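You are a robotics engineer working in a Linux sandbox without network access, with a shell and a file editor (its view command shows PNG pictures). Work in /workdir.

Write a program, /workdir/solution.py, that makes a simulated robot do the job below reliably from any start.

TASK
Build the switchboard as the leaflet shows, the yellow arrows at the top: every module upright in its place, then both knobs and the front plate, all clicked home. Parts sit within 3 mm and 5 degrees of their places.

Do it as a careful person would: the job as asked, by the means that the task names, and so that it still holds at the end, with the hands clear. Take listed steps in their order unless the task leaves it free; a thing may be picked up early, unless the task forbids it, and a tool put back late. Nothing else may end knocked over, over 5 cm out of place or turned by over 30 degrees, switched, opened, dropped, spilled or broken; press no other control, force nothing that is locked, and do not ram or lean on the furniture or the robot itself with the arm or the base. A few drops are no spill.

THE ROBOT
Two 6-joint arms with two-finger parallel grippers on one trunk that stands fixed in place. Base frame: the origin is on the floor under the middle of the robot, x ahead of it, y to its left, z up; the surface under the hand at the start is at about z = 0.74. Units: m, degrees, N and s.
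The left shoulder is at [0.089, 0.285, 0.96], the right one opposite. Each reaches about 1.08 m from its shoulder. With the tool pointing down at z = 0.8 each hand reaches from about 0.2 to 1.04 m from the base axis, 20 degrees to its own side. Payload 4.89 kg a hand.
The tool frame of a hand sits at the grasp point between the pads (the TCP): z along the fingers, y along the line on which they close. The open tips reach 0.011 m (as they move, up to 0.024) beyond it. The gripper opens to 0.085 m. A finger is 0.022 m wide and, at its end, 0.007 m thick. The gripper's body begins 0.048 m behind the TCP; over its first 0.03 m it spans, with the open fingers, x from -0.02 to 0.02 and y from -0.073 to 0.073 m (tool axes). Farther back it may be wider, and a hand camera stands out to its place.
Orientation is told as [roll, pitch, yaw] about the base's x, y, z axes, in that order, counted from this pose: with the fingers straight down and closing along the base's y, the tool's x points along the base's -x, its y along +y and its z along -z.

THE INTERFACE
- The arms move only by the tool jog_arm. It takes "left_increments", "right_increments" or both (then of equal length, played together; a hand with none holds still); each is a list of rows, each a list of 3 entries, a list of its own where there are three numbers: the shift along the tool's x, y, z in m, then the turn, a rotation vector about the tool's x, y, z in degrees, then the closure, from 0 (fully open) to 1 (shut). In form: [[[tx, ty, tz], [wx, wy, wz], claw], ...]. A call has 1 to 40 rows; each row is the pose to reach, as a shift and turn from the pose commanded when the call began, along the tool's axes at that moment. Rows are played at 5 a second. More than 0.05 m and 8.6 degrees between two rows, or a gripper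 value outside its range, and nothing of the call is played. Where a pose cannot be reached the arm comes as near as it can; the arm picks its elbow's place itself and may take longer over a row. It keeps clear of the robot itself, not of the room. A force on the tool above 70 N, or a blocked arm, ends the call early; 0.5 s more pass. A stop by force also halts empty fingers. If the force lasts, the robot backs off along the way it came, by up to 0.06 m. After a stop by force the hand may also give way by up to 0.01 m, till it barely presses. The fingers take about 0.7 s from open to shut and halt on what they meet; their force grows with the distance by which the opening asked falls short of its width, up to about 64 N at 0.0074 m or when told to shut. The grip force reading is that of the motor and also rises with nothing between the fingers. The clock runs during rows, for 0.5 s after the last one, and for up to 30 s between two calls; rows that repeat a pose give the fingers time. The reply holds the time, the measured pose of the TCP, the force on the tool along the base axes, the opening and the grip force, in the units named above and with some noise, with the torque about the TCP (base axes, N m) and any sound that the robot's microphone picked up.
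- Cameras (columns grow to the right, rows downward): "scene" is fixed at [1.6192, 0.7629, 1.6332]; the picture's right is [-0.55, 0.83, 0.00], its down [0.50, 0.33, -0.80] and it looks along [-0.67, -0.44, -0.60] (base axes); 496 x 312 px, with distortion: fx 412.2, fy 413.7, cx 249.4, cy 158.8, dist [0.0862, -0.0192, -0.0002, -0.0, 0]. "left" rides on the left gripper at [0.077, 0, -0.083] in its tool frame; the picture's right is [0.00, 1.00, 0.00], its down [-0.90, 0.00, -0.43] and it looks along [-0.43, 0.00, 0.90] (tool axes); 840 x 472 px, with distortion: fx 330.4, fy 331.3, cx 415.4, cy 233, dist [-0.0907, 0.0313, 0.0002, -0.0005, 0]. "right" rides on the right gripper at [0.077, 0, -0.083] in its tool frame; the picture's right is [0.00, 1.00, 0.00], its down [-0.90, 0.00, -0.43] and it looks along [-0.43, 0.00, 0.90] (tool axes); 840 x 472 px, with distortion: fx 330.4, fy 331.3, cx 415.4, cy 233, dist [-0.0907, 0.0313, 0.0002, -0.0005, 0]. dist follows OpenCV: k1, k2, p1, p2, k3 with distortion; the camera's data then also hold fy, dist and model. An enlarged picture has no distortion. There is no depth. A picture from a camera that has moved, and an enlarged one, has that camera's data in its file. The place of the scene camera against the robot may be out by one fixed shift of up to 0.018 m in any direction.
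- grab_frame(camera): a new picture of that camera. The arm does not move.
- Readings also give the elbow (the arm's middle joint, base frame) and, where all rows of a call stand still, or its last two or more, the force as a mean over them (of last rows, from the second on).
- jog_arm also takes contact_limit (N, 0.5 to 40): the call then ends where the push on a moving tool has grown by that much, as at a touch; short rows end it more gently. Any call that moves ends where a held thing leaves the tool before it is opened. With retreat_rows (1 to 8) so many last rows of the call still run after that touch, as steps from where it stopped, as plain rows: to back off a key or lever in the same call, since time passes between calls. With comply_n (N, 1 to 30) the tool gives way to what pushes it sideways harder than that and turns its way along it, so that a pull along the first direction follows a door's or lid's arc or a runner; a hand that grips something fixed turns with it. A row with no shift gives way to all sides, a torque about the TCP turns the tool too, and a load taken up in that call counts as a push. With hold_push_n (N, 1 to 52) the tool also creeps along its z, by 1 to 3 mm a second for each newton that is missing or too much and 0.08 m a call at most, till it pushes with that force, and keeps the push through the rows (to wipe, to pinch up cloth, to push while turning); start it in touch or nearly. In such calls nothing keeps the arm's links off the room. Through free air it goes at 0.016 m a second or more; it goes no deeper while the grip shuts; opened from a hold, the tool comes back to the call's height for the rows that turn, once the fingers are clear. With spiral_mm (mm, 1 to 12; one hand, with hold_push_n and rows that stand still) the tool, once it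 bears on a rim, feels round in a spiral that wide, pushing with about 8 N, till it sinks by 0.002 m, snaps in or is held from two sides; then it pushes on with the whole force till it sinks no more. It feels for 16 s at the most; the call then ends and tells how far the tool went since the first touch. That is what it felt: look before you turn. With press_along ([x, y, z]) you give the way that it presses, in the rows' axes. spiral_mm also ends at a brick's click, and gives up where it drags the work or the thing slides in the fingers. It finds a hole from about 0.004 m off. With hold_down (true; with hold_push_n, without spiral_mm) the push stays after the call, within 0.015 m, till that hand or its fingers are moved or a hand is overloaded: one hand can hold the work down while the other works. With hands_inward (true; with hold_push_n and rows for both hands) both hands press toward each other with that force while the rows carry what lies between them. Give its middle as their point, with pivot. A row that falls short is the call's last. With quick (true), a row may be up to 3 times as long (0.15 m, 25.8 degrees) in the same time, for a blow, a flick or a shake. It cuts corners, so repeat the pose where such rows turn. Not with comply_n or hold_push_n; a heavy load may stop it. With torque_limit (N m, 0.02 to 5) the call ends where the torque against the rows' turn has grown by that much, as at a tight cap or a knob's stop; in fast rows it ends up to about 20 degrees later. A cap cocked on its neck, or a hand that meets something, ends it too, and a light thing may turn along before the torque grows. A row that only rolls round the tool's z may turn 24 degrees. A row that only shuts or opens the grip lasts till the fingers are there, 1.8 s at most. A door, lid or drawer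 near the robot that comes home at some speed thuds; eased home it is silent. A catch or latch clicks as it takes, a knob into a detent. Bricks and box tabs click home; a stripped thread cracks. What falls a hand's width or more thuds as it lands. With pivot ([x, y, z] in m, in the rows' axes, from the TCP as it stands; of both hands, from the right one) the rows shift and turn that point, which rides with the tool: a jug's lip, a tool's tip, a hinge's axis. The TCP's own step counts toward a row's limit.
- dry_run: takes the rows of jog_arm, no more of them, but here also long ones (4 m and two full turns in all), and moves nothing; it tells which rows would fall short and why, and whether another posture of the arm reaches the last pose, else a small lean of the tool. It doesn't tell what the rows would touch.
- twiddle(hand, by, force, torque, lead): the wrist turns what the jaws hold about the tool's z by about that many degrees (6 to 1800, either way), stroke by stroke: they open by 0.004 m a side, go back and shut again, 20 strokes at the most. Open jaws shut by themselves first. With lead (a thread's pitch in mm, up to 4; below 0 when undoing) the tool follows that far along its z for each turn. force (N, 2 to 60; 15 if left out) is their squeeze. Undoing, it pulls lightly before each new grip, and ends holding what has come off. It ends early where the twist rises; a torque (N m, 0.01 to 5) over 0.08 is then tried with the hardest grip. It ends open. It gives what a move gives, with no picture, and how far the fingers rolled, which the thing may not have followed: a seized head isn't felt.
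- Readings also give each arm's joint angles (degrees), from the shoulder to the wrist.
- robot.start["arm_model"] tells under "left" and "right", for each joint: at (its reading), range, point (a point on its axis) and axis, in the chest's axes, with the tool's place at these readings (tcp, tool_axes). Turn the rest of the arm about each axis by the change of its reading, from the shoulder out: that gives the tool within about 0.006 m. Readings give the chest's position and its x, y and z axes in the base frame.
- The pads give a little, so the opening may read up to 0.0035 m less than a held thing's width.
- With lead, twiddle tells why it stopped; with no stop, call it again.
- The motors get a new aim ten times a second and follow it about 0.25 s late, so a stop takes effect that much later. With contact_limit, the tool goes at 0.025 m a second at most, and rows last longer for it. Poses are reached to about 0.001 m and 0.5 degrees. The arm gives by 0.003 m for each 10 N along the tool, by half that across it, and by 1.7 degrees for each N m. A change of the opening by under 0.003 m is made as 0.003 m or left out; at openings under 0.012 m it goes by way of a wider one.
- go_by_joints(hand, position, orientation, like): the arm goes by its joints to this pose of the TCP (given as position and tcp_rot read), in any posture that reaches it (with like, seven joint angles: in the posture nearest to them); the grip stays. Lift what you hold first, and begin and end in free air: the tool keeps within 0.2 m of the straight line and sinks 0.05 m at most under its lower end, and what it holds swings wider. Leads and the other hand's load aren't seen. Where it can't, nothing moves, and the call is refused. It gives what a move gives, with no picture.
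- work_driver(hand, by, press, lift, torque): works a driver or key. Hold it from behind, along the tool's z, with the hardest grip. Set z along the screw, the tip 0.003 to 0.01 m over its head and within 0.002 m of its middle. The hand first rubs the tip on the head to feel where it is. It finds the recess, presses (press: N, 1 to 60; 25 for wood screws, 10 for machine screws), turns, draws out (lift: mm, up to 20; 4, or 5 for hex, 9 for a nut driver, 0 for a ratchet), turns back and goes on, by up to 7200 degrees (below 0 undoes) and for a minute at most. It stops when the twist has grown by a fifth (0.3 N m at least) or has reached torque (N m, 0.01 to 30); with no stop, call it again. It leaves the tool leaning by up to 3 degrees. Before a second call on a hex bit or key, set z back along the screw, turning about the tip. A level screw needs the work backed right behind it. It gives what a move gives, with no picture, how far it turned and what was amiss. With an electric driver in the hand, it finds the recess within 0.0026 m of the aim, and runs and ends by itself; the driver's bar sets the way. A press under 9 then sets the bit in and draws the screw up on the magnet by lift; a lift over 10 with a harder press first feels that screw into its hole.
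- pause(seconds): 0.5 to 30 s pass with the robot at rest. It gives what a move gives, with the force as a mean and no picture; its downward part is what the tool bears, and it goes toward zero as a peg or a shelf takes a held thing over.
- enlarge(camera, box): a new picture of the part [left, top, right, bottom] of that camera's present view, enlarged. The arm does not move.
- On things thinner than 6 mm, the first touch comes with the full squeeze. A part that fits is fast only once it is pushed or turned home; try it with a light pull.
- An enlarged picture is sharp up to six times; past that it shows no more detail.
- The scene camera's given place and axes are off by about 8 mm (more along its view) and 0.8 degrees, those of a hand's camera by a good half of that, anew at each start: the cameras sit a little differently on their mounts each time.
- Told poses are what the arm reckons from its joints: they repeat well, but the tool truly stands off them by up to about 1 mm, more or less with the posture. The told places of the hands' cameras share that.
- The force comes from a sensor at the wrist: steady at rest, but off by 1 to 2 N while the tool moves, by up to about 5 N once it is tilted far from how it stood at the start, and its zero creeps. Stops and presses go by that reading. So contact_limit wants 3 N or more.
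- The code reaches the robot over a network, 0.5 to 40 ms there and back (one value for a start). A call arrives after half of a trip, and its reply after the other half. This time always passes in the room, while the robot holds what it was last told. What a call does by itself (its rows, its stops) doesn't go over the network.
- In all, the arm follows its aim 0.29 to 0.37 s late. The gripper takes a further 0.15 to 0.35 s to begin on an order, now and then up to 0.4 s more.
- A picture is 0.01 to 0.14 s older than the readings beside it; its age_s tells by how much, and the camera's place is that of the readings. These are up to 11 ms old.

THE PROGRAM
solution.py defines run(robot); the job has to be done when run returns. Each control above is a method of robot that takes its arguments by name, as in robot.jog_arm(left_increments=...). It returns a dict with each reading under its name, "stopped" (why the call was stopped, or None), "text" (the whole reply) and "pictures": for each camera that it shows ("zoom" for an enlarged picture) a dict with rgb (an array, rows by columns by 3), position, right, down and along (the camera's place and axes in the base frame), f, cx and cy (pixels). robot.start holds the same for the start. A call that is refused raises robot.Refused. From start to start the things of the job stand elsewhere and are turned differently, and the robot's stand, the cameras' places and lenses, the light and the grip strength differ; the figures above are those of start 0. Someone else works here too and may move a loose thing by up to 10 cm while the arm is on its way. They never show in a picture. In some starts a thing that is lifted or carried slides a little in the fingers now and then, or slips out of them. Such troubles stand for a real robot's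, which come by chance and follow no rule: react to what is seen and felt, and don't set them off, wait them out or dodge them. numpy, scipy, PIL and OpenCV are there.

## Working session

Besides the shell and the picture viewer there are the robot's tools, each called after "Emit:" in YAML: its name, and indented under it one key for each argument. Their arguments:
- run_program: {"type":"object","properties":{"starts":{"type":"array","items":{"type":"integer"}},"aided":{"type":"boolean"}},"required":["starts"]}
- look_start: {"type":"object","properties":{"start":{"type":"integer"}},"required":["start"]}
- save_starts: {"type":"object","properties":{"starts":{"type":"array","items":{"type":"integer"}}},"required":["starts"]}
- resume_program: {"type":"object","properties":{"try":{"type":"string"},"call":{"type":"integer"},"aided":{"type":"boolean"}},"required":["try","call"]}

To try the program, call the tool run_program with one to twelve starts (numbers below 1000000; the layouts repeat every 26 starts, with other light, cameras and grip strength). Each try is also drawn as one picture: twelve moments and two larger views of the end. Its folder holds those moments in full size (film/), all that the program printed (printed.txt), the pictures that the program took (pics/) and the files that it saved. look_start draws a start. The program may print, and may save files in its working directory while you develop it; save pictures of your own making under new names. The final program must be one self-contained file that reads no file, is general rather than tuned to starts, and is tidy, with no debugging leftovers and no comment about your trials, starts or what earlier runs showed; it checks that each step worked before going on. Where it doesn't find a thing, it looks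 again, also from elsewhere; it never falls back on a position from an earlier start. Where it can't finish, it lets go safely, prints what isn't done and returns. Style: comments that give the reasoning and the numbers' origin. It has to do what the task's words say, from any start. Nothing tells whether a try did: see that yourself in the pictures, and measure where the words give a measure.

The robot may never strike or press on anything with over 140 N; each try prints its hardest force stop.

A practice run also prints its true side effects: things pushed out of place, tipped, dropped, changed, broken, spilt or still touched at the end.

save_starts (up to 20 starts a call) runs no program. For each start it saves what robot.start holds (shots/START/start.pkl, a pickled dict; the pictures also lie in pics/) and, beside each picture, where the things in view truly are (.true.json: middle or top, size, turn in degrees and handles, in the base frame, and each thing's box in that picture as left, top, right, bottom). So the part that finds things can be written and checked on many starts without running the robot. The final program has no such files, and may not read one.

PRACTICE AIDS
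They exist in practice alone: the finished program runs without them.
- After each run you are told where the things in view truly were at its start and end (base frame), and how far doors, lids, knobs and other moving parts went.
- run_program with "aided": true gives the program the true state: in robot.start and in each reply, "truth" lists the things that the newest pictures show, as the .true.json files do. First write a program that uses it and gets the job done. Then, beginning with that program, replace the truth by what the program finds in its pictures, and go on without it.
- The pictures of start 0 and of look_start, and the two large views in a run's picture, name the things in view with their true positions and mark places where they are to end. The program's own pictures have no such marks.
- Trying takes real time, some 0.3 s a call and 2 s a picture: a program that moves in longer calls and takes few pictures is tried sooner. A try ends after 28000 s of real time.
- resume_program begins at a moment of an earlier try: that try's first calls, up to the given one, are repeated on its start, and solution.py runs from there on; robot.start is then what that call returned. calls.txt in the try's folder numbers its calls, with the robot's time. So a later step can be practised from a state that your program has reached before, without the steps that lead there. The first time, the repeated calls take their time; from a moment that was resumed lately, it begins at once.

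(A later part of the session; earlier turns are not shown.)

```bash
cd /workdir && wc -l src/*.py && cat src/p7_job.py
```

```text
   84 src/p1_base.py
  229 src/p2_shapes.py
  296 src/p3_vision.py
  154 src/p4_arm.py
  290 src/p5_world.py
  187 src/p6_hand.py
  621 src/p7_job.py
 1861 total


# ---------------------------------------------------------------- the job

# The leaflet's board, row by row from the yellow arrows down and from left to right.
ROWS = [["two-way switch", "light switch", "light switch", "light switch", "bell push", "two-way switch"],
        ["fan regulator", "light switch", "light switch", "dimmer"],
        ["five-pin insert", "power switch", "charger", "five-pin insert"]]
KNOBS = [("white knob", "fan regulator"), ("black knob", "dimmer")]
# Position, yaw and pitch of views that together cover what the left hand can reach of the bench.
SURVEY = [(0.50, 0.38, 1.12, 0, 10), (0.50, 0.06, 1.12, 0, 10), (0.70, 0.08, 1.12, 0, 0), (0.78, 0.12, 1.10, 0, -28),
          (0.80, 0.40, 1.10, 0, -25), (0.70, 0.40, 1.12, 0, 0), (0.72, 0.27, 1.10, -70, -35)]
TRIES = 10
PROUD = 1.0  # mm by which a part that is home stands off what it sits on
# The hand's pose, the width held, the opening to come with, and where the part goes: to a seat or a spot on the bench.
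Plan = namedtuple("Plan", "T width opening seat spot")


def leaflet_steps():
    """Each part with the pose that it is to have in the box's frame, in the leaflet's order."""
    steps = []
    for y, row in zip((ROW_PITCH, 0, -ROW_PITCH), ROWS):
        x = -3 * PITCH
        for kind in row:
            width = PITCH * round(2 * SHAPES[kind].high[0] / MM / PITCH)
            steps.append(Part(kind, pose(np.array([x + width / 2, y, BOX_TOP - NECK + PROUD]) * MM)))
            x += width
    dials = {step.kind: step.T for step in steps}
    steps += [Part(knob, raised(dials[dial], (FACE + PROUD) * MM)) for knob, dial in KNOBS]
    return steps + [Part("front plate", pose((BOX_TOP + PROUD) * MM * UP))]


def either_way(values):
    return [sign * value for value in values for sign in ((-1, 1) if value else (1,))]


def awkwardness(T):
    """How far the hand is tilted, in degrees; a tilt that brings the camera down counts for more."""
    return np.degrees(np.arccos(min(1, -T[2, 2]))) * (1.2 if T[2, 0] < 0 else 1)


def closing_along(way, pitch):
    """The hand's axes with the jaws closing along a direction, and tilted about it."""
    return turn("z", heading(way) - 90) @ turn("x", np.degrees(np.arcsin(way[2]))) @ hand_axes(0, pitch)


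def grips(part, bench, pitches, anyhow=False):
    """Hand poses that close on a part, each with the width held and a cost in degrees.

    To be fitted, a module is taken by the ends of its head; only to be moved, also crosswise.
    """
    if part.flat:
        yield from plate_grips(part, pitches, anyhow)
        return
    if part.round:  # lying, it is taken near its top, so that the fingers clear the bench once it stands
        holds = [(turn("z", a) @ X, KNOB_HEIGHT * (0.5 if part.upright else 0.8), 0) for a in range(0, 180, 15)]
    else:
        holds = [(Y, (NECK + FACE) / 2, 0), (X, (NECK + FACE) / 2, 20)][:1 + anyhow]
    for axis, height, cost in holds:
        width = np.ptp(part.shape.corners @ axis)
        for way in (part.T[:3, :3] @ axis, part.T[:3, :3] @ -axis):
            for pitch in pitches if abs(way[2]) < (0.15 if part.round else 0.75) else ():
                R = closing_along(way, pitch)
                tips = apply(part.T, height * MM * UP) + 2.5 * MM * R[:, 2]
                tips[2] = max(tips[2], bench + (2 + 11 * abs(R[2, 0])) * MM)  # the pad's lower corner clears the bench
                yield pose(tips - tip_reach(width) * R[:, 2], R), width, cost


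def pinches(part, seed):
    """For a part that is hemmed in: grips drawn at random, on whatever faces, edges or corners the pads can reach."""
    shape, random = part.shape, np.random.default_rng(seed)
    skin, normals = apply(part.T, np.vstack([shape.skin, shape.rim])), shape.normals @ part.T[:3, :3].T
    for _ in range(6000):
        way = random.choice(normals) if random.random() < 0.5 else turn("z", random.uniform(0, 360)) @ X
        R = closing_along(way * random.choice([-0.999, 0.999]), random.normal(0, 20))
        tips = random.choice(skin) + R @ [random.normal(0, 4 * MM), 0, 2.5 * MM]
        x, y, z = (local := (skin - tips) @ R).T
        between, beside = (abs(x) < 10 * MM) & (z < -MM), (abs(x) < 14 * MM) & (z < 3 * MM)
        if R[2, 2] > -0.65 or between.sum() < 20 or z.min() < -35 * MM:  # farther back, the fingers' links would meet it
            continue
        ends = y[between].min(), y[between].max()
        pads = [local[between & (abs(y - end) < 0.7 * MM)][:, ::2] for end in ends]
        # It holds the better, the more squarely the two touched patches face each other and the less it widens beside them.
        skew, widening = cdist(*pads).min() / np.ptp(ends), np.ptp(y[beside]) - np.ptp(ends)
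        if skew < 0.6 and widening < 4 * MM:
            T = pose(tips + R @ [0, np.mean(ends), -tip_reach(np.ptp(ends))], R)
            yield T, np.ptp(ends), 150 * skew + 15 * widening / MM + 60 / min(map(len, pads)) ** 0.5


def plate_grips(part, pitches, anyhow):
    """To be fitted, the plate is held by a divider's upper half, so that it meets the modules before the fingers do.

    Only to be moved, it is held deeper, and as near to its middle as the arm reaches.
    """
    for offset in either_way((0, 12, 24, 36, 48)) if anyhow else [0]:
        for pitch, y, yaw in product(pitches, (-ROW_PITCH / 2, ROW_PITCH / 2), (0, 180)):
            point = apply(part.T, np.array([offset, y, 1.5 if anyhow and not part.astray else 3.5]) * MM)
            T = with_tips_at(point, part.T[:3, :3] @ hand_axes(yaw, pitch), DIVIDER * MM)
            yield T, DIVIDER * MM, 2 * abs(offset)


class Job:
    def __init__(self, robot):
        self.robot, self.world = robot, World()
        self.hand = Hand(robot, self.world)
        self.arm = self.hand.arm
        self.to_do, self.is_set_up = leaflet_steps(), False
        self.attempt = self.clicks_before = 0

    # ---- finding things

    def survey(self):
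        views = []
        for *position, yaw, pitch in SURVEY:
            self.hand.go(pose(position, hand_axes(yaw, pitch)))
            views.append(self.hand.look())
        return views

    def take_stock(self, views):
        """Finds the leaflet, the plate and the small parts afresh. The last view is too flat for small things."""
        self.world.find_leaflet(views)
        if not any(part.flat for part in self.world.fitted):
            self.world.find_plate(views)
        for view in views[:-1]:
            self.world.observe(view)
        self.review()
        print('stock', [(p.kind, p.middle.round(3).tolist(), int(p.upright)) for p in self.world.loose], 'missing', self.missing())

    def balance(self):
        """For each kind, how many more parts are known to lie about than are still needed."""
        counts = Counter(part.kind for part in self.world.loose)
        counts.subtract(step.kind for step in self.to_do if step not in self.world.fitted)
        return counts

    def missing(self):
        return list(-self.balance())

    def review(self):
        """A kind that is there too often shows that some part was mistaken, so each of that kind gets a close look."""
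        for part in list(self.world.loose):
            if self.balance()[part.kind] > 0 and not part.astray:
                for view in self.hand.look_at(part.middle, 0.24):
                    self.world.confirm(part, view)

    def set_up(self):
        """Parks the right arm, finds the box, tunes the camera on it, and finds the parts."""
        world, hand, arm = self.world, self.hand, self.arm
        right = Arm(self.robot, "right")
        right.move(pose([*right.aim[:2, 3], 1.13], DOWN), rest=0)
        right.move(pose([0.33, -0.48, 1.15], DOWN))
        arm.move(pose([*arm.aim[:2, 3], 1.12], DOWN))
        views = self.survey()
        hand.wood = np.median([view.wood for view in views], 0)
        world.map_bench(views)
        world.find_box(views)
        world.find_leaflet(views)
        close = []
        for yaw, pitches in [(-130, (-15, 0)), (-60, (0, -15)), (10, (-30, -15)), (80, (-20, 0)), (150, (0, -15))]:
            close += hand.look_at(self.box_top(), 0.27, yaws=(yaw - 20, yaw, yaw + 20), pitches=pitches)
        world.box, _ = fit(BOX, world.box, close + views, world.surroundings(), FLAT + [0, 0, 2 * MM, 0, 0, 0],
                           (12, 9, 6, 4, 2.5, 1.5), mount=MOUNT_PLAY)
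        T = hand.over(apply(world.box, np.array([0, ROW_PITCH / 2, BOX_TOP + 2]) * MM), 0, self.along_rows())
        hand.go(raised(T, 0.05), 0)
        hand.check(arm.move(T))
        if not hand.touch(-0.016 * UP):
            raise Trouble("the box isn't where it was seen")
        world.bench = world.box[2, 3] = hand.lowest() - BOX_TOP * MM
        hand.withdraw(raised(T, 0.06))
        world.box, share = fit(BOX, world.box, close + views, world.surroundings(), reaches=(2, 1.2, 0.8), mount=MOUNT_PLAY)
        print('cal', len(close), round(share, 2), world.bench)
        if share < 0.6 or len(close) < 3:
            raise Trouble("the pictures of the box don't agree")
        hand.mount = inv(close[0].told) @ close[0].camera
        world.box = max([world.box, spun(world.box, 180)], key=lambda T: sum(likeness(BOX, T, view)[0] for view in close))
        self.take_stock(views)
        self.is_set_up = True

    def box_top(self):
        return apply(self.world.box, BOX_TOP * MM * UP)

    def along_rows(self):
        """The hand's yaws at which its jaws close across the box's rows."""
        return [heading(self.world.box[:, 0]) + a for a in (0, 180)]

    def look_at_box(self):
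        """A picture of the box, which is measured in it; None if it isn't there."""
        for view in self.hand.look_at(self.box_top(), 0.27):
            if self.world.follow_box(view, (6, 4, 2.5, 1.5, 0.8)):
                return view
        return None

    def search_near(self, spot):
        """Looks for missing parts from several sides of a spot."""
        views = self.hand.look_at(spot, 0.31, count=4)
        for view in views:
            self.world.observe(view)
        self.review()
        for kind in self.missing() if len(views) > 1 else ():
            self.world.find_astray(kind, views, spot)

    # ---- taking and putting down

    def can_take(self, part, T, width):
        """The opening with which the hand can come to a grip along its own axis, or None."""
        things, need = self.world.things(without=part), MM if part.astray else 2.5 * MM
        if min(self.hand.reach.margin(P) for P in (T, raised(T, CARRY))) < 3:
            return None
        for opening in (width + 12 * MM, width + 7 * MM):
            if all(self.hand.room(backed(T, by), opening, things) > need + by / 10 for by in (0, 0.02, 0.045, STAND_OFF)):
                return opening
        return None

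    def approach(self, part, step):
        """Brings the hand in front of a part, planning anew after each close look. Returns the part and the plan."""
        world, hand, arm, kind = self.world, self.hand, self.arm, part.kind
        for looks in range(4):
            plan = self.plan(part, step)
            if plan:
                before = backed(plan.T, STAND_OFF)
                if looks and norm(before[:3, 3] - arm.aim[:3, 3]) < 0.025 and angle_between(before, arm.aim) < 16:
                    return part, plan
                hand.go(before, plan.opening)
                if looks > (0 if part.astray else 2):
                    return part, plan
                views = [hand.look()]
            else:  # from afar it may have been seen wrongly
                views = [] if looks else hand.look_at(part.middle, 0.33 if part.flat else 0.22)
            if not views:
                break
            part = world.confirm(part, views[0])
            world.observe(views[0])
            if part is None or part.kind != kind:
                raise Trouble(f"the {kind} isn't where it was")
        raise Trouble(f"no way to take the {kind}")

    def take(self, part, plan):
        world, hand, arm = self.world, self.hand, self.arm
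        T, width, opening, before = plan.T, plan.width, plan.opening, backed(plan.T, STAND_OFF)
        hand.check(arm.move(backed(T, 0.035), opening))
        if arm.move(T, step=0.005, contact_limit=5):
            hand.withdraw(before)
            raise Trouble(f"the fingers met something on the way to the {part.kind}")
        # The plate's weight pries at the grip, and a pinched part may turn and get narrower: both take the hardest grip.
        pinch = plan.seat is None and plan.spot is None
        arm.play([T], 0 if part.flat or pinch else width - SQUEEZE)
        if not (12 * MM if pinch else width - 4.5 * MM) < arm.gap < width + 1.5 * MM:
            hand.let_go(opening)
            hand.withdraw(before)
            raise Trouble(f"the fingers didn't close on the {part.kind}")
        print('took', part.kind, part.middle, arm.gap, arm.squeeze, round(awkwardness(T)))
        world.loose.remove(part)
        self.clicks_before = arm.clicks
        centred_at = (inv(T) @ part.T)[1, 3]  # the jaws have pushed it there
        part.T, part.astray = inv(arm.pose) @ part.T, False
        part.T[1, 3] = centred_at
        hand.held = part
        hand.check(arm.move(raised(arm.aim, CARRY), rest=0))

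    def turn_needed(self, A, B):
        return abs(self.hand.reach.spin_between(A, B))

    def effort(self, T):
        """A cost, in degrees of tilt, for turning the wrist far and for working near a joint's limit."""
        return self.turn_needed(self.arm.aim, T) / 40 + max(0, 15 - self.hand.reach.margin(raised(T, CARRY)))

    def grip_for_seat(self, part, step):
        """A nearly upright grip with which the hand also has room at the part's seat, and that seat."""
        if not part.upright:
            return None
        world, things = self.world, self.world.things(without=part)
        spins = range(0, 360, 30) if part.round else (0, 180) if part.flat else [0]
        lowest = 0.014 if part.flat else 0.002  # the fingers get no deeper than the modules' rockers
        options = grips(part, world.bench, [0] if part.flat else either_way((0, 10, 20)))
        for T, width, _ in sorted(options, key=lambda grip: awkwardness(grip[0]) + self.effort(grip[0])):
            opening = self.can_take(part, T, width)
            ends = [(world.box @ spun(step.T, spin) @ inv(part.T) @ T, spin) for spin in spins if opening]
            for there, spin in sorted(ends, key=lambda end: self.turn_needed(T, end[0])):
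                if all(self.hand.room(raised(there, by), width + 7 * MM, things) > 2 * MM for by in (lowest, 0.04, CARRY)):
                    return Plan(T, width, opening, spun(step.T, spin), None)
        return None

    def free_places(self, part, near):
        """Places within easy reach, the nearest first, whose surroundings leave the part some room."""
        world, half = self.world, min(part.shape.high[:2]) + (0.03 if part.flat else 0.04)
< truncated lines 293-330 >
... part can go to its seat, or else at least be stood up."""
        places = self.free_places(part, part.middle)
        for sides in (["foot"], ["side", "end"])[:2 - part.flat]:
            for T, width, opening, rest in islice(self.handholds(part, sides), 6):
                hand = inv(part.T) @ T
                for place in places[:30]:
                    ends = [pose(place, turn("z", yaw)) @ rest for yaw in range(0, 360, 30)]
                    for S in sorted(ends, key=lambda S: self.turn_needed(T, S @ hand)):
                        if self.can_leave(part, S, S @ hand, width):
                            now, part.T, part.astray = (part.T, part.astray), S, False
                            ready = self.grip_for_seat(part, step) if part.upright else any(self.handholds(part, ["foot"]))
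                            part.T, part.astray = now
                            if ready:
                                return Plan(T, width, opening, None, S)
        return None

    def grip_anyhow(self, part, step):
        """Any grip that can lift a small part out of where it is."""
        options = [] if part.flat else pinches(part, self.attempt)
        for T, width, _ in sorted(options, key=lambda grip: grip[2] + awkwardness(grip[0]) / 2 + self.effort(grip[0])):
            opening = self.can_take(part, T, width)
            if opening:
                return Plan(T, width, opening, None, None)
        return None

    def plan(self, part, step):
        """The most direct way to take a part; where that has failed with a fallen part, every other try is a pinch."""
        ways = [self.grip_for_seat, self.grip_to_ready, self.grip_anyhow]
        if part.astray and self.attempt > 1 and self.attempt % 2:
            ways.reverse()
        return next(filter(None, (way(part, step) for way in ways)), None)

    def put_down(self, S, slack=6 * MM):
        """Sets the load on the bench in the pose S; `slack` is how much sooner than thought it may touch."""
        hand, arm, load = self.hand, self.arm, self.hand.held
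        hand.go(raised(S @ inv(load.T), CARRY))
        hand.look_at_load()
        T = S @ inv(load.T)
        hand.check(arm.move(raised(T, 0.045), rest=0))
        hand.touch(-0.05 * UP)
        print('put', (arm.pose[2, 3] - T[2, 3]) * 1e3)
        if arm.pose[2, 3] > T[2, 3] + slack:
            raise Trouble(f"something is in the way of the {load.kind}")
        hand.let_go(arm.gap + 12 * MM)
        load.T = S
        self.world.loose.append(load)
        hand.withdraw(backed(arm.aim, STAND_OFF))

    def set_aside(self):
        """Puts the load down as it hangs, on the side away from the box, which may have been moved."""
        world, hand, load, now = self.world, self.hand, self.hand.held, self.arm.pose @ self.hand.held.T
        lowest = min(apply(now, load.shape.corners)[:, 2].min(), hand.lowest() - 2 * MM)
        under = np.array([*apply(now, load.shape.middle)[:2], lowest])
        for place, yaw in product(self.free_places(load, HOME - [0.12, 0.1, 0]), either_way((0, 60, 120, 180))):
            S = pose(place, turn("z", yaw)) @ shifted(now, -under)
            if self.can_leave(load, S, S @ inv(load.T), self.arm.gap):
                self.put_down(S, 0.025)
                if not load.flat:  # it may have toppled
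                    world.loose.remove(load)
                    for view in hand.look_at(place, 0.27):
                        world.observe(view)
                return
        raise Trouble(f"no place to put the {load.kind}")

    def fetch(self, step):
        """Takes a part for the step, first standing it up or moving it if need be. Returns its seat."""
        for _ in range(5):
            parts = [part for part in self.world.loose if part.kind == step.kind]
            parts = [part for part in parts if part.astray] or sorted(parts, key=lambda part: -part.T[2, 2])
            if not parts:
                raise Trouble(f"no {step.kind} is to be seen")
            easy = (part for way in (self.grip_for_seat, self.grip_to_ready) for part in parts if way(part, step))
            part, plan = self.approach(next(easy, parts[0]) if parts[1:] else parts[0], step)
            self.take(part, plan)
            if plan.seat is not None:
                return plan.seat
            if plan.spot is not None:
                self.put_down(plan.spot)
            else:
                self.set_aside()
        raise Trouble(f"the {step.kind} won't stand ready")

    def draw_box(self, step):
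        """Slides the box 4 cm toward the arm, if a hand that is tilted by 10 degrees at most can't reach the seat."""
        world, hand, arm = self.world, self.hand, self.arm
        seated = Part(step.kind, world.box @ step.T)
        if any(hand.reach.margin(raised(T, CARRY)) > 0 for T, _, _ in grips(seated, world.bench, (0, -10, 10))):
            return
        if not self.look_at_box():
            raise Trouble("the box isn't where it was")
        inward, walls = heading(hand.reach.base - world.box[:3, 3]), lattice(BOX_ROOM_BLOCK, 8)
        ways = [0.04 * turn("z", inward + a) @ X for a in either_way((0, 20, 40, 60))]
        ways = [way for way in ways if all(shape.depth(apply(inv(T) @ shifted(world.box, way), walls)).min() > 4 * MM
                                           for shape, T in world.surroundings())]
        # It is held by one of its bars or by the head of a fitted module, as near to its middle as can be.
        holds = [(np.array([x * PITCH, y * ROW_PITCH, BOX_TOP - 5]) * MM, BOX_BAR) for x in (-2, 0, 2) for y in (-0.5, 0.5)]
        holds += [(apply(part.T, (NECK + 3) * MM * UP), LENGTH) for part in world.fitted if not part.round]
        holds.sort(key=lambda hold: norm(hold[0][:2]))
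        yaws = sorted(self.along_rows(), key=lambda yaw: abs(wrap(yaw - hand_yaw(arm.aim))))
        for way, pitch, (point, width), yaw in product(ways[:1], either_way((0, 15, 30)), holds, yaws):
            T = with_tips_at(apply(world.box, point), hand_axes(yaw, pitch), width * MM)
            opening = self.can_take(seated, T, width * MM)
            if opening and hand.room(shifted(T, way), opening, world.surroundings()) > 4 * MM:
                hand.go(backed(T, 0.04), opening)
                if not arm.move(T, step=0.005, contact_limit=5):
                    arm.play([T], width * MM - SQUEEZE)
                    arm.move(shifted(T, way), step=0.005, contact_limit=15)
                    world.box = shifted(world.box, (arm.pose - T)[:3, 3] * [1, 1, 0])
                    hand.let_go(opening)
                hand.withdraw(backed(arm.aim, 0.06))
                if not self.look_at_box():
                    raise Trouble("the box didn't come along")
                return

    # ---- fitting

    def lower_onto(self, seat):
        """Measures load and board in one picture, and lowers the load until it touches.

        Returns the hand's pose for the seat.
        """
        world, hand, load = self.world, self.hand, self.hand.held
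        # The heights over its seat at which it just clears the knobs and modules, the shaft, or the modules' heads.
        clear = [0.032, 0.016] if load.flat else [0.016] if load.round else [0.038]
        for height in clear:
            hand.go(raised(world.box @ seat @ inv(load.T), height + (0.004 if height < clear[0] else 0.015)))
            view, seen = hand.look_at_load()
            if not seen:
                raise Trouble(f"the {load.kind} doesn't sit as it was taken")
            if not world.follow_box(view):
                raise Trouble("the box isn't where it was")
        T = world.box @ seat @ inv(load.T)
        hand.settle(raised(T, clear[-1]), (0.4 if load.flat or load.round else 0.8) * MM)
        hand.touch(-(clear[-1] + 0.003) * UP, 5)
        print('proud', (self.arm.pose[2, 3] - T[2, 3]) * 1e3)
        return T

    def insert(self, step):
        """Brings a module into its slot or a knob onto its shaft, and pushes it with the hardest grip."""
        hand, arm = self.hand, self.arm
        self.draw_box(step)
        seat = self.fetch(step)
        for _ in range(3):
            T = self.lower_onto(seat)
            if arm.pose[2, 3] < T[2, 3] + (8 if step.round else 12) * MM:  # on the rim it would stand at 11 or 21 mm
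                break
            hand.withdraw(raised(arm.aim, 0.03))
        else:
            raise Trouble(f"the {step.kind} doesn't go in")
        arm.play([arm.aim], 0)
        hand.push_down()
        print('pushed', (arm.pose[2, 3] - T[2, 3]) * 1e3)
        hand.let_go(2 * step.shape.high[1] + 7 * MM)
        self.world.fitted.append(step)
        hand.withdraw(raised(T, 0.05))

    def lay_plate(self, step):
        """Sets the plate's windows over the modules; from there it sinks by its own weight."""
        world, hand = self.world, self.hand
        T = self.lower_onto(self.fetch(step))
        plate = hand.held
        hand.let_go((DIVIDER + 7) * MM)
        hand.withdraw(raised(T, 0.06))
        plate.T, plate.astray = world.box @ raised(step.T, 4 * MM), True
        judge(plate, hand.look_at(self.box_top(), 0.27, count=2), world.things(), (5, 3, 2, 1.2, 0.8))
        heights = apply(inv(world.box @ step.T) @ plate.T, centred(0.19, 0.23, 0))[:, 2]
        print('plate lies', heights * 1e3, (inv(world.box) @ plate.T)[:2, 3] * 1e3, plate.share)
        if plate.share < 0.55 or heights.max() > 6 * MM:  # on a module's head it would stand at 10 mm
            raise Trouble("the plate hasn't sunk")
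        world.fitted.append(step)

    def sits_in(self, part, step):
        """Whether a part has only to be pressed down to be home."""
        off = inv(self.world.box @ step.T) @ part.T
        corners = step.shape.corners
        moved = apply(off if not step.round else spun(off, -heading(off[:, 0])), corners) - corners
        return abs(moved[:, :2]).max() < 2 * MM and abs(moved[:, 2]).max() < 6 * MM

    def press(self, point, gap):
        """Presses with the fingertips on a point given in the box's frame."""
        hand = self.hand
        if not self.look_at_box():
            raise Trouble("the box isn't where it was")
        T = raised(hand.over(apply(self.world.box, point), gap, self.along_rows()), 0.01)
        hand.go(raised(T, 0.03), gap)
        hand.settle(T, 0.5 * MM)
        if not hand.touch(-0.02 * UP):
            raise Trouble("there is nothing to press")
        print('press at', (hand.lowest() - self.world.bench - point[2]) * 1e3)
        hand.push_down()
        print('pressed', (hand.lowest() - self.world.bench - point[2]) * 1e3, self.arm.clicks - self.clicks_before)
        hand.withdraw(raised(T, 0.03))

    def do(self, step):
        """Fits a part, and presses it until it is heard to click home."""
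        for part in self.world.loose:
            if part.kind == step.kind and self.sits_in(part, step):  # it fell into its place
                self.world.loose.remove(part)
                self.world.fitted.append(step)
                break
        if step not in self.world.fitted:
            (self.lay_plate if step.flat else self.insert)(step)
        if step.flat:
            spots = [([x, y * ROW_PITCH / 2, PLATE_THICK], 0) for x in (0, -50, 50) for y in (-1, 1)]
        elif step.round:
            spots = [([0, 0, KNOB_HEIGHT], 0)]
        else:
            spots = [([0, 0, FACE], LENGTH - 5)]  # on the head's two ends, clear of rocker and shaft
        for k, (point, gap) in enumerate(spots):
            if self.arm.clicks == self.clicks_before or step.flat and k < 2:
                self.press(apply(step.T, MM * np.array(point)), gap * MM)
        if self.arm.clicks == self.clicks_before:
            self.world.fitted.remove(step)
            raise Trouble(f"the {step.kind} doesn't click home")

    # ---- mishaps

    def free_hand(self):
        """Lifts the hand clear, and sets down what it still holds. Returns the spot on the bench that it was over."""
        hand, arm = self.hand, self.arm
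        arm.play([arm.aim])
        if not hand.holds():
            hand.held = None
        spot = np.array([*arm.pose[:2, 3], self.world.bench + 0.02])
        hand.withdraw(raised(arm.aim, np.clip(self.world.bench + 0.14 - arm.aim[2, 3], 0, CARRY)))
        if hand.held:
            self.set_aside()
        return spot

    def recover(self, thorough):
        """Frees the hand, and looks at what has changed: nearby first, then, if need be, everywhere."""
        world, hand = self.world, self.hand
        spot = self.free_hand()
        if not self.is_set_up:
            return
        near, box_seen = hand.look_at(spot, 0.33), self.look_at_box()
        world.loose = [part for part in world.loose if not part.astray]
        if box_seen:
            for view in near:
                world.observe(view)
            if self.missing():
                self.search_near(spot)
        print('recover', bool(box_seen), self.missing())
        if thorough or self.missing() or not box_seen:
            views = self.survey()
            if not box_seen:
                world.find_box(views)
                if not self.look_at_box():
                    raise Trouble("the box isn't to be seen well")
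            self.take_stock(views)
            for place in (world.box, world.stand):
                if self.missing() and place is not None:
                    self.search_near(apply(place, 0.03 * UP))

    def persist(self, action, *arguments):
        for self.attempt in range(TRIES):
            try:
                if self.attempt:
                    self.recover(thorough=self.attempt % 4 == 0)
                return action(*arguments)
            except Trouble as trouble:
                print(f"Trouble: {trouble}")
        raise Trouble("too many tries")

    def build(self):
        self.persist(self.set_up)
        self.finish()

    def finish(self):
        while self.to_do:
            print('==', self.to_do[0].kind)
            self.persist(self.do, self.to_do[0])
            self.to_do.pop(0)
            self.note()

    def note(self):
        pass

    def leave(self):
        """Ends with the hand empty and clear of everything."""
        hand, arm = self.hand, self.arm
        with suppress(Trouble):
            self.free_hand()
        with suppress(Trouble):
            if hand.held:  # no proper place was found for it, so it is lowered onto whatever is below
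                arm.move(raised(arm.aim, self.world.bench - hand.lowest()), step=0.004, contact_limit=4)
                hand.let_go(arm.gap + 12 * MM)
                hand.withdraw(raised(arm.aim, CARRY))
        with suppress(Trouble):
            hand.go(pose(HOME, DOWN))


def run(robot):
    job = Job(robot)
    try:
        job.build()
        print("The switchboard is built.")
    except (Trouble, robot.Refused):
        print("Not done:", ", ".join(step.kind for step in job.to_do))
    job.leave()
```

```bash
cd /workdir && sed -n 288,332p src/p7_job.py; cat src/p6_hand.py
```

```text
        places = places[world.on_bench(places, half) & (out > 0.35) & (out < 0.75)]
        for shape, T in world.things(without=part) + [(BOX_ROOM, world.box)]:
            places = places[shape.depth(apply(inv(T), places)) > half]
        return sorted(places - 0.01 * UP, key=lambda place: norm(place - near))

    def can_leave(self, part, S, T, width):
        """Whether the part has room in the pose S on the bench, and the hand, at T, room to come and go."""
        things, rim = self.world.things(without=part), apply(S, part.shape.rim[::4])
        return (all(self.hand.room(P, width + 12 * MM, things) > 4 * MM
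                    for P in (T, raised(T, CARRY), backed(T, 0.04), backed(T, STAND_OFF)))
                and all(shape.depth(apply(inv(place), rim)).min() > 0.02 for shape, place in things)
                and self.world.on_bench(rim, 0.02).all())

    def handholds(self, part, sides):
        """Grips that can be taken and that can set the part down on one of these sides; with that resting pose.

        To turn a part by a right angle, it is taken with the hand tilted one way and set down with it tilted the other.
        """
        rests = [spun(rested(part.kind, side, 0, np.zeros(3)), spin) for side in sides
                 for spin in ([0] if side == "foot" else range(0, 360, 15 if part.round else 180))]
        options = []
        for T, width, cost in grips(part, self.world.bench, range(-60, 61, 6), anyhow=True):
            for rest in rests if self.hand.reach.margin(T) > 0 else ():
                there = rest @ inv(part.T) @ T
                if (abs(there[2, 1]) < 0.06 and there[2, 2] < -0.45  # jaws level, fingers downward
                        and apply(there, hand_points(round(width / MM) + 12))[:, 2].min() > 1.4 * MM):
                    options.append((cost + max(awkwardness(T), awkwardness(there)) + self.effort(T), T, width, rest))
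                    break
        for _, T, width, rest in sorted(options, key=first):
            opening = self.can_take(part, T, width)
            if opening:
                yield T, width, opening, rest

    def grip_to_ready(self, part, step):
        """A grip, and a pose on the bench from which the part can go to its seat, or else at least be stood up."""
        places = self.free_places(part, part.middle)
        for sides in (["foot"], ["side", "end"])[:2 - part.flat]:
            for T, width, opening, rest in islice(self.handholds(part, sides), 6):
                hand = inv(part.T) @ T
                for place in places[:30]:
                    ends = [pose(place, turn("z", yaw)) @ rest for yaw in range(0, 360, 30)]
                    for S in sorted(ends, key=lambda S: self.turn_needed(T, S @ hand)):
                        if self.can_leave(part, S, S @ hand, width):
                            now, part.T, part.astray = (part.T, part.astray), S, False
                            ready = self.grip_for_seat(part, step) if part.upright else any(self.handholds(part, ["foot"]))


# ---------------------------------------------------------------- the hand

# Parts of the hand camera's picture: all above the fingers, and the same with what they hold.
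AHEAD, WITH_FINGERS = [160, 0, 670, 288], [135, 50, 695, 365]
SIGHT = turn("y", -12) @ UP  # the middle of AHEAD, in the tool's axes
EYE = np.array([0.077, 0, -0.083])
HOME = np.array([0.62, 0.32, 1.0])  # in the middle of the arm's reach
ARM_RADIUS = 0.065
STAND_OFF = 0.085  # from here the camera sees a part past the fingers
CARRY = 0.075  # a load lifted so far clears the box and all that is fitted in it
SQUEEZE = 6 * MM  # an opening so much under a part's width holds it with about 40 N
# How a part may sit off between the pads: freely in their plane, hardly at all across it.
IN_HAND = np.array([3 * MM, 0.5 * MM, 3 * MM, 0.01, 0.1, 0.02])


def with_tips_at(point, R, gap):
    """The hand's pose that has the lower edge of its fingertips at a point."""
    lean = R[2, 0] if abs(R[2, 0]) > 0.05 else 0
    return pose(point - R @ [-11 * MM * np.sign(lean), 0, tip_reach(gap)], R)


class Hand:
    """The left hand and its camera, moving clear of what is known to be on the bench."""

    def __init__(self, robot, world):
        self.robot, self.world, self.arm, self.reach = robot, world, Arm(robot, "left"), Reach(robot.start)
        self.mount, self.wood = np.eye(4), WOOD
        self.held = None  # a part, with its pose in the tool's frame

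    def look(self, box=AHEAD):
        reply = self.robot.enlarge(camera="left", box=box)
        self.arm.listen(reply)
        return View(reply["pictures"]["zoom"], self.mount, self.wood, self.arm.pose, self.arm.gap)

    def look_at_load(self):
        """Measures how the load sits in the fingers. Returns the picture, and whether that worked."""
        load, view = self.held, self.look(WITH_FINGERS)

        def measured(slide=(0, 0), tilt=0):
            guess = pose([slide[0] * MM, 0, slide[1] * MM]) @ pose(load.middle, turn("y", tilt)) @ pose(-load.middle)
            T, share = fit(load.shape, view.tool @ guess @ load.T, [view], (), IN_HAND, (4, 2.5, 1.5, 0.8, 0.5), view.tool[:3, :3])
            return share, T

        share, T = measured()
        if share < 0.8:  # it may have slid
            share, T = max([(share, T)] + [measured((x, z), tilt) for x in (-6, 0, 6) for z in (-4, 0, 4, 8)
                                           for tilt in (-12, 0, 12)], key=first)
        d = inv(view.tool) @ T @ inv(load.T)
        print('held', load.kind, round(share, 2), (apply(d, load.middle) - load.middle) * 1e3, Rotation.from_matrix(d[:3, :3]).as_rotvec(degrees=True))
        if share > 0.6:
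            load.T = inv(view.tool) @ T
        view.hand.append((load.shape, view.tool @ load.T))
        return view, share > 0.6

    def room(self, T, gap, things, load=None):
        """The least distance (up to 3 cm) of hand, load and wrist from the things; below 0 if out of reach."""
        if self.reach.margin(T) < 0:
            return -1.0
        points = hand_points(round(gap / MM))
        if load:
            points = np.vstack([points, apply(load.T, load.shape.rim[::3])])
        points, joints = apply(T, points), self.reach.solve(T)[1]
        least = min(0.03, joints[:, 2].min() - ARM_RADIUS - self.world.bench)
        least = min(least, 3 * (points[:, 2].min() - self.world.bench))  # the bench's height is well known
        for shape, place in things:
            corners = apply(place, shape.corners)
            near = points[((points > corners.min(0) - least) & (points < corners.max(0) + least)).all(1)]
            if len(near):
                least = min(least, shape.depth(apply(inv(place), near)).min())
            if corners[:, 2].max() > joints[:, 2].min() - ARM_RADIUS - least:
                least = min(least, shape.depth(apply(inv(place), joints)).min() - ARM_RADIUS)
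        return least

    def routes(self, T):
        """Ways to a pose, straight or by the middle of the reach, the shortest first. A load is carried low."""
        start, found = self.arm.aim, []
        for before, after in [(0, 0), (0.05, 0.05), (0.12, 0), (0, 0.12), (0.12, 0.12), (0.2, 0.2)]:
            a, b = raised(start, before), raised(T, after)
            middle = [*HOME[:2], max(a[2, 3], b[2, 3])]
            for via in [[]] + [[pose(middle, R[:3, :3])] for R in (a, b, DOWN)]:
                stops = [start, a, *via, b, T]
                length = norm(np.diff(stops, axis=0)[:, :3, 3], axis=1).sum()
                found.append((length + 10 * max(before, after) * bool(self.held), stops))
        return [stops for _, stops in sorted(found, key=first)]

    def go(self, T, opening=None):
        """Goes to a pose through free air."""
        arm, things = self.arm, self.world.things()
        gap = max(arm.gap, opening or 0)
        need = min(0.012, *[max(0, self.room(end, gap, things, self.held) - MM) for end in (arm.aim, T)])
        for stops in self.routes(T):
            legs = [arm.line(a, b, spin=self.reach.spin_between(a, b)) for a, b in zip(stops, stops[1:])
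                    if not np.allclose(a, b)]
            if all(self.room(P, gap, things, self.held) >= need for leg in legs for P in leg):
                return self.check(arm.play([P for leg in legs for P in leg + leg[-1:]] + [T], opening))
        raise Trouble("no clear way for the hand")

    def check(self, stopped):
        if stopped:
            raise Trouble(stopped)

    def settle(self, T, within):
        """The arm turns in steps of 0.5 degrees and stops up to 1 mm off; this goes on until the load is near."""
        arm, point = self.arm, self.held.middle if self.held else np.zeros(3)
        self.check(arm.move(T))
        for tries in range(6):
            off = Rotation.from_matrix(T[:3, :3] @ arm.pose[:3, :3].T).as_rotvec(degrees=True)
            steps = np.round(off / [1.2, 1.2, 0.6]) if self.held and self.held.flat else np.zeros(3)
            R = Rotation.from_rotvec(0.5 * steps, degrees=True).as_matrix() @ arm.pose[:3, :3]
            better = pose(apply(T, point) - R @ point, R)
            if not steps.any() and abs(better - arm.pose)[:2, 3].max() < within:
                break
            self.check(arm.move(better, rest=0))
        print('settled', tries, off, (better - arm.pose)[:2, 3] * 1e3)

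    def viewpoints(self, target, distance, yaws=range(-180, 180, 30), pitches=(0, -15, 15, -30, -45)):
        """Clear poses that have the target in the middle of the picture, the nearest first."""
        things, found = self.world.things(), []
        for yaw in yaws:
            for pitch in pitches:
                R = hand_axes(yaw, pitch)
                T = pose(target - R @ (EYE + distance * SIGHT), R)
                if self.reach.margin(T) > 3:
                    found.append((abs(self.reach.spin_between(self.arm.aim, T)) + 4 * abs(pitch), T))
        for _, T in sorted(found, key=first):
            hidden = self.world.leaflet is not None and LEAFLET_ROOM.hides(
                *[apply(inv(self.world.leaflet), p) for p in (target[None], apply(T, EYE))])[0]
            if not hidden and self.room(T, self.arm.gap, things) > 0.02:
                yield T

    def look_at(self, target, distance, count=1, **directions):
        """Pictures of the target from the nearest viewpoints, at least 15 cm apart; fewer where there aren't so many."""
        views = []
        for _ in range(count):
            for T in self.viewpoints(target, distance, **directions):
                if all(norm(apply(T, EYE) - view.eye) > 0.15 for view in views):
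                    self.go(T)
                    views.append(self.look())
                    break
        return views

    def over(self, point, gap, yaws):
        """The pose, least tilted and turned, that has the fingertips 6 mm over a point and room around them."""
        things = self.world.things()
        for pitch in (0, -10, 10, -20, 20, -30, 30, -40, 40):
            for yaw in sorted(yaws, key=lambda yaw: abs(wrap(yaw - hand_yaw(self.arm.aim)))):
                T = with_tips_at(point + 6 * MM * UP, hand_axes(yaw, pitch), gap)
                if all(self.room(raised(T, by), gap, things) > 2 * MM for by in (0, 0.05)):
                    return T
        raise Trouble("no room for the fingertips")

    def lowest(self):
        """The height of the fingertips' lower edge."""
        return apply(self.arm.pose, hand_points(round(self.arm.opening / MM)))[:, 2].min()

    def withdraw(self, T):
        """After a push the arm's aim lies deeper than the hand, so this goes on until the hand is there."""
        for _ in range(3):
            self.arm.move(T)
            if norm(self.arm.pose[:3, 3] - T[:3, 3]) < 3 * MM:
                return
        raise Trouble("the hand doesn't come free")

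    def holds(self):
        """Fingers that have reached the opening asked have nothing between them."""
        return self.arm.gap > self.arm.opening + 2 * MM

    def let_go(self, opening):
        for _ in range(3):
            self.arm.play([self.arm.aim], opening)
            if self.arm.gap > opening - 2.5 * MM:
                self.held = None
                return
        raise Trouble("the fingers don't open")

    def push_down(self, **options):
        """Presses with 50 N, more than the 45 N that a push fit may need."""
        self.arm.play([self.arm.aim] * 9, hold_push_n=50, press_along=(-self.arm.aim[2, :3]).tolist(), **options)

    def touch(self, way, limit=4):
        """Feels its way along a shift. Returns whether it met something."""
        stopped = self.arm.move(shifted(self.arm.aim, way), step=0.004, contact_limit=limit)
        if self.held and not self.holds():
            raise Trouble(f"the {self.held.kind} slipped out")
        return bool(stopped)
```

```bash
cd /workdir && cat src/p5_world.py
```

```text
# ---------------------------------------------------------------- what is where

CELL = 4 * MM
LEFT_SHOULDER = np.array([0.089, 0.285])
GRID = np.stack(np.meshgrid(np.arange(0.1, 1.45, CELL), np.arange(-0.45, 0.85, CELL), indexing="ij"), -1)
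# Rooms that the hand keeps out of: the whole box, the plate's stand (between its battens), the leaflet with its prop.
BOX_ROOM_BLOCK = block(-86, 86, -104, 104, 0, BOX_TOP)
BOX_ROOM = Shape([BOX_ROOM_BLOCK])
BOX_FLOOR = Shape([block(-83, 83, -101, 101, 0, 3, "steel")])
STAND_ROOM = Shape([block(-96, 96, -114, 114, 0, BATTENS - 10)])
LEAFLET_ROOM = Shape([(oblong(-212, 212, -3, 190, -4), oblong(-212, 212, 150, 190, 266), None)])


def round_kernel(radius):
    return cv2.getStructuringElement(cv2.MORPH_ELLIPSE, (2 * max(1, int(radius)) + 1,) * 2)


def from_above(view, picture, z):
    """The picture's values on the cells of GRID, as if all that it shows lay at the height z."""
    corners = np.float32([[0, 0], [1, 0], [1, 1], [0, 1]] * view.size)
    cells = (view.on_plane(corners, z)[:, :2] - GRID[0, 0]) / CELL
    warp = cv2.getPerspectiveTransform(corners, np.float32(cells[:, ::-1]))
    return cv2.warpPerspective(np.float32(picture), warp, GRID.shape[1::-1])


class Part:
    def __init__(self, kind, T, astray=False):
        self.kind, self.shape, self.T = kind, SHAPES[kind], T
        self.round, self.flat = kind.endswith("knob"), self.shape is PLATE
        self.astray = astray  # it fell, and doesn't simply rest on the bench
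        self.match = self.share = 0.0  # colour evidence for each mm^2, and the share of its edges that were seen

    @property
    def middle(self):
        return apply(self.T, self.shape.middle)

    @property
    def upright(self):
        return self.T[2, 2] > 0.97


RESTS = {(kind, side): shape.resting(down) for kind, shape in SHAPES.items()
         for side, down in {"foot": -UP, "side": X, "end": Y, "face": UP + 0.3 * Y}.items()}
SMALL_RESTS = [(kind, side) for kind, side in RESTS
               if SHAPES[kind] is not PLATE and not (kind.endswith("knob") and side == "end")]


def rested(kind, side, yaw, place):
    """The pose of a part that lies on that side, with its middle over `place` (which has the ground's height)."""
    R, height = RESTS[kind, side]
    return pose(place + height * UP, turn("z", yaw) @ R) @ pose(-SHAPES[kind].middle)


def judge(part, views, others, reaches):
    """Fits a part to pictures. Returns the evidence for it, and notes how well it matches."""
    free = np.array([1, 1, 2 * MM if part.flat else 0, 0, 0, not (part.round and part.upright)])
    if part.astray:  # one picture can't tell how far off it is, so it may only correct what several have told
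        free = np.repeat([0.01, 0.3] if len(views) > 1 else [0.5 * MM, 0.01], 3)
    part.T, part.share = fit(part.shape, part.T, views, others, free, reaches)
    evidence, area = np.sum([likeness(part.shape, part.T, view, others) for view in views], 0)
    part.match = evidence / max(area, 150)
    return evidence + 3 * area * (part.share - 0.65)


def face_right(part, view, others):
    """Of the turns that leave a module's outline the same, keeps the one that its marks bear out."""
    step = 180 if part.shape.high[0] < 15 * MM else 90
    part.T = max((spun(part.T, a) for a in range(0, 360, step)), key=lambda T: likeness(part.shape, T, view, others)[0])


def recognise(view, places, others):
    """The part and pose that best explain the picture, with its middle over one of the places; or None."""
    start, tries = places.mean(0), []
    for kind, side in SMALL_RESTS:
        span = 1 if kind.endswith("knob") and side != "side" else 180 if side == "foot" else 360
        found = []
        for yaw in range(0, span, 15):
            T = rested(kind, side, yaw, start)
            evidence, _ = likeness(SHAPES[kind], T, view, shifts=places - start, count=110)
            found.append((evidence.max(), kind, side, shifted(T, places[evidence.argmax()] - start)))
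        tries += sorted(found, key=first, reverse=True)[:3]
    tries.sort(key=first, reverse=True)
    best, best_evidence = None, 0
    for evidence, kind, side, T in tries[:16]:
        if evidence > 0.45 * tries[0][0] > 0:
            part = Part(kind, T)
            judge(part, [view], others, (5, 4, 2.5))
            if not part.round:
                face_right(part, view, others)
            usual = side == "foot" or side == "side" and part.shape.high[0] < PITCH * MM / 2 and not part.round
            evidence = judge(part, [view], others, (2, 1.2, 0.8)) * (1 if usual else 0.85)
            if evidence > best_evidence and part.match > 0.9 and part.share > 0.45:
                best, best_evidence = part, evidence
    return best


class World:
    def __init__(self):
        self.bench = 0.74  # the task's figure, until the fingers have felt it
        self.top = self.bare = np.zeros(GRID.shape[:2], bool)  # the cells of GRID that may be bench, and surely are
        self.box = self.stand = self.leaflet = None
        self.loose, self.fitted = [], []  # a fitted part's pose is in the box's frame

    def board(self):
        """The box with what is fitted in it, in its own frame."""
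        return [(BOX, np.eye(4))] + [(part.shape, part.T) for part in self.fitted]

    def surroundings(self, without=None):
        things = [(shape, T) for shape, T in [(STAND_ROOM, self.stand), (LEAFLET_ROOM, self.leaflet)] if T is not None]
        return things + [(part.shape, part.T) for part in self.loose if part is not without]

    def things(self, without=None):
        return self.surroundings(without) + [(shape, self.box @ T) for shape, T in self.board() if self.box is not None]

    def on_bench(self, points, margin=0.0):
        """Which points may be over the bench; with a margin, which are surely so far inside its edge."""
        top = cv2.erode(self.bare.astype(np.uint8), round_kernel(margin / CELL)) > 0 if margin else self.top
        cells = np.round((points[..., :2] - GRID[0, 0]) / CELL).astype(int)
        cells = np.clip(cells, 0, np.array(GRID.shape[:2]) - 1)
        return top[cells[..., 0], cells[..., 1]]

    def map_bench(self, views):
        """The bench is where wood is seen, with the gaps that things on it leave closed."""
        wood = sum(from_above(view, (view.woodiness > 0.25) & ~view.outline(view.hand, 4), self.bench) for view in views)
        wood = cv2.morphologyEx((wood > 0.5).astype(np.uint8), cv2.MORPH_OPEN, round_kernel(2))
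        _, labels, stats, _ = cv2.connectedComponentsWithStats(cv2.dilate(wood, round_kernel(3)))
        wood &= labels == 1 + np.argmax(stats[1:, cv2.CC_STAT_AREA])
        self.top, self.bare = [  # the first closes over the box and the plate, the second only over small parts
            cv2.erode(cv2.morphologyEx(np.pad(wood, 40), cv2.MORPH_CLOSE, round_kernel(radius / CELL)),
                      round_kernel(2))[40:-40, 40:-40] > 0 for radius in (0.14, 0.04)]

    def search(self, shape, rest, views, known):
        """Finds a large flat thing anywhere on the bench, by its colours first and then by its edges.

        `rest` is its pose over the point of the bench that it stands on, `known` are things that it can't be.
        Returns the share of its edges that were seen, and its pose.
        """
        grounds = [np.where(view.outline(known), 0, ground) for view, ground in zip(views, commonness(views))]
        if shape is BOX:  # it is as grey as the floor, so over the bench all that isn't wood speaks for it
            grounds = [np.where(self.on_bench(view.on_plane(view.pixels(), self.bench)), view.ground, ground)
                       for view, ground in zip(views, grounds)]
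        pick, pad = shape.order[:400], int(0.3 / CELL)

        @lru_cache(maxsize=None)
        def pictures(paint):
            return [colour_evidence(view, ..., np.array(paint), rest[2, 2], ground) * ~view.outline(view.hand, 4)
                    for view, ground in zip(views, grounds)]

        @lru_cache(maxsize=None)
        def layer(paint, height):
            return np.pad(sum(from_above(view, picture, self.bench + height)
                              for view, picture in zip(views, pictures(paint))), pad)

        points = apply(rest, shape.skin[pick])
        layers = [layer(tuple(paint), round(z / CELL) * CELL) for paint, z in zip(shape.paints[pick], points[:, 2])]
        weights = shape.areas[pick] * np.where(shape.marked[pick], 2, 1) / MM ** 2
        near = cv2.dilate(self.top.astype(np.uint8), round_kernel(0.04 / CELL))
        tries = []
        for yaw in range(0, 360, 3):
            evidence = np.zeros(near.shape, np.float32)
            cells = (points @ turn("z", yaw).T / CELL).round().astype(int) + pad
            for (i, j, _), weight, values in zip(cells, weights, layers):
                cv2.scaleAdd(values[i:i + near.shape[0], j:j + near.shape[1]], weight, evidence, evidence)
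            _, best, _, (j, i) = cv2.minMaxLoc(evidence, near)
            tries.append((best, pose([*GRID[i, j], self.bench], turn("z", yaw))))
        evidence, T = max(tries, key=first)
        T, share = fit(shape, T @ rest, views, reaches=(8, 5, 3))
        return share * (evidence > 0), T

    def find_box(self, views):
        share, T = self.search(BOX, np.eye(4), views, [])
        if share < 0.15:
            raise Trouble("the box isn't to be seen")
        self.box = T

    def find_leaflet(self, views):
        share, T = self.search(LEAFLET, LEAFLET_REST, views, [(BOX_ROOM, self.box)])
        if share < 0.15:
            raise Trouble("the leaflet isn't to be seen")
        self.leaflet = T @ inv(LEAFLET_REST)

    def find_plate(self, views):
        """Seeks the plate on its battens, else on the bench."""
        self.loose = [part for part in self.loose if not part.flat]
        for height in (BATTENS, 0):
            share, T = self.search(PLATE, pose(height * MM * UP), views, [(LEAFLET_ROOM, self.leaflet), (BOX_ROOM, self.box)])
            print('plate', height, share, T[:3, 3])
            if share > 0.5:
                self.loose.append(Part("front plate", T))
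                if height and self.stand is None:
                    self.stand = raised(T, -BATTENS * MM)
                return

    def find_astray(self, kind, views, spot):
        """Seeks a part in any pose within 14 cm of a spot: on the box, in it, or leaning on something."""
        things = self.things()
        hunt = Hunt(SHAPES[kind], views, things + [(BOX_FLOOR, self.box)], self.bench)
        places = np.mgrid[-140:141:5, -140:141:5, 10:91:5].reshape(3, -1).T * MM + [*spot[:2], self.bench]
        places = places[self.on_bench(places)]
        for shape, T in things:
            places = places[shape.depth(apply(inv(T), places)) > 4 * MM]

        def best_of(poses):
            parts = [Part(kind, T, astray=True) for T in poses]
            return max([(judge(part, hunt.views, things, (4, 3, 2, 1.2, 0.8)), part) for part in parts], key=first)

        for place in islice(hunt.likely(places), 4):
            rating, part = best_of(hunt.poses(place))
            for _ in range(2):
                rating, part = max((rating, part), best_of(hunt.variants(part.T)), key=first)
            print('astray', kind, place, part.middle, part.T[:3, 2], round(part.match, 2), round(part.share, 2), round(rating))
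            if rating > 0 and part.share > 0.6:
                return self.loose.append(part)

    def follow_box(self, view, reaches=(4, 2.5, 1.5, 0.8, 0.6)):
        """Measures the box where it is thought to be, as each push shifts it a little. Returns whether it is there."""
        board, others = Group(self.board()), self.surroundings()
        T, _ = fit(board, self.box, [view], others, FLAT, reaches)
        # A box that was moved along its rows would leave half of the edges in place, so both directions must agree.
        seen, _, _, weights = seen_edges(board, T, view, others, 0.6 * MM)
        shares = [(weights[along] > 0).sum() / max(along.sum(), 20) for along in abs(board.rim_along[seen, :2].T) > 0.9]
        print('box', np.round(shares, 2), (T - self.box)[:2, 3] * 1e3, round(wrap(heading(T[:, 0]) - heading(self.box[:, 0])), 2))
        if min(shares) > 0.6:
            self.box = T
        return min(shares) > 0.6

    def blobs(self, view):
        """Patches on the bench, wholly in view, that are neither wood nor a known thing; as places under them."""
        ground = view.on_plane(view.pixels(), self.bench + 15 * MM)
        per_mm = view.f * MM / norm(view.on_plane(view.size / 2, self.bench) - view.eye)
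        known = view.outline(self.things() + [(BOX_ROOM, self.box)] + view.hand, int(4 * per_mm))
        strange = (view.woodiness < 0.01) & self.on_bench(ground) & ~known
        strange &= norm(ground[..., :2] - LEFT_SHOULDER, axis=2) < 1.15  # nothing farther off can be picked up
        strange = cv2.morphologyEx(strange.astype(np.uint8), cv2.MORPH_OPEN, round_kernel(2.5 * per_mm))
        strange = cv2.morphologyEx(strange, cv2.MORPH_CLOSE, round_kernel(3 * per_mm))
        count, labels = cv2.connectedComponents(strange)
        cut = np.concatenate([labels[0], labels[-1], labels[:, 0], labels[:, -1]])
        for k in np.setdiff1d(np.arange(1, count), cut):
            cells = np.unique(np.round(ground[labels == k][::3, :2] / CELL), axis=0)
            if 15 <= len(cells) < 1500:  # the smallest part covers 28 cells
                yield np.column_stack([cells * CELL, np.full(len(cells), self.bench)])

    def in_plain_view(self, part, view, others):
        points = apply(part.T, part.shape.skin[part.shape.order[:60]])
        return view.framed(points, 3).all() and view.clear(points, others).mean() > 0.7

    def admit(self, part, view):
        """Adds a part that was seen well, that takes up no other thing's room and that has bench around it."""
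        others = self.things() + [(BOX_ROOM, self.box)]
        if not part or not self.in_plain_view(part, view, others) or any(
                shape.depth(apply(inv(T), part.middle[None]))[0] < 6 * MM for shape, T in others):
            return False
        own, per_mm = [(part.shape, part.T)], view.f * MM / norm(part.middle - view.eye)
        around = view.outline(own, int(12 * per_mm)) & ~view.outline(own + others + view.hand, int(3 * per_mm))
        wood = (view.woodiness[around] > 0.01).sum() / max(1, around.sum())
        if wood > 0.7:
            self.loose.append(part)
        return wood > 0.7

    def observe(self, view):
        """Brings the list of small loose parts up to date with a picture."""
        for part in list(self.loose):
            others = self.things(without=part)
            if not (part.flat or part.astray) and self.in_plain_view(part, view, others):
                judge(part, [view], others, (4, 3, 2, 1.2, 0.8))
                if part.match < 0.6:
                    self.loose.remove(part)
        tried, more = [], True
        while more:  # parts that touch in the picture make one patch; they are found one after the other
            more = False
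            for places in self.blobs(view):
                if not any(np.array_equal(places, t) for t in tried):
                    tried.append(places)
                    more |= self.admit(recognise(view, places, self.things()), view)

    def confirm(self, part, view):
        """Makes out afresh, in a close picture, what lies where the part is thought to be. Returns it or None."""
        self.loose.remove(part)
        if part.flat or part.astray:
            judge(part, [view], self.things(), (2.5, 1.5, 0.8) if part.astray else (6, 4, 2.5, 1.5, 0.8))
            print('seen', part.kind, part.share, part.match)
            if part.share < 0.45:
                return None
            self.loose.append(part)
            return part
        places = np.pad(GRID[:5, :5].reshape(-1, 2) - GRID[2, 2], [(0, 0), (0, 1)]) + [*part.middle[:2], self.bench]
        found = recognise(view, places, self.things())
        return found if self.admit(found, view) else None
```

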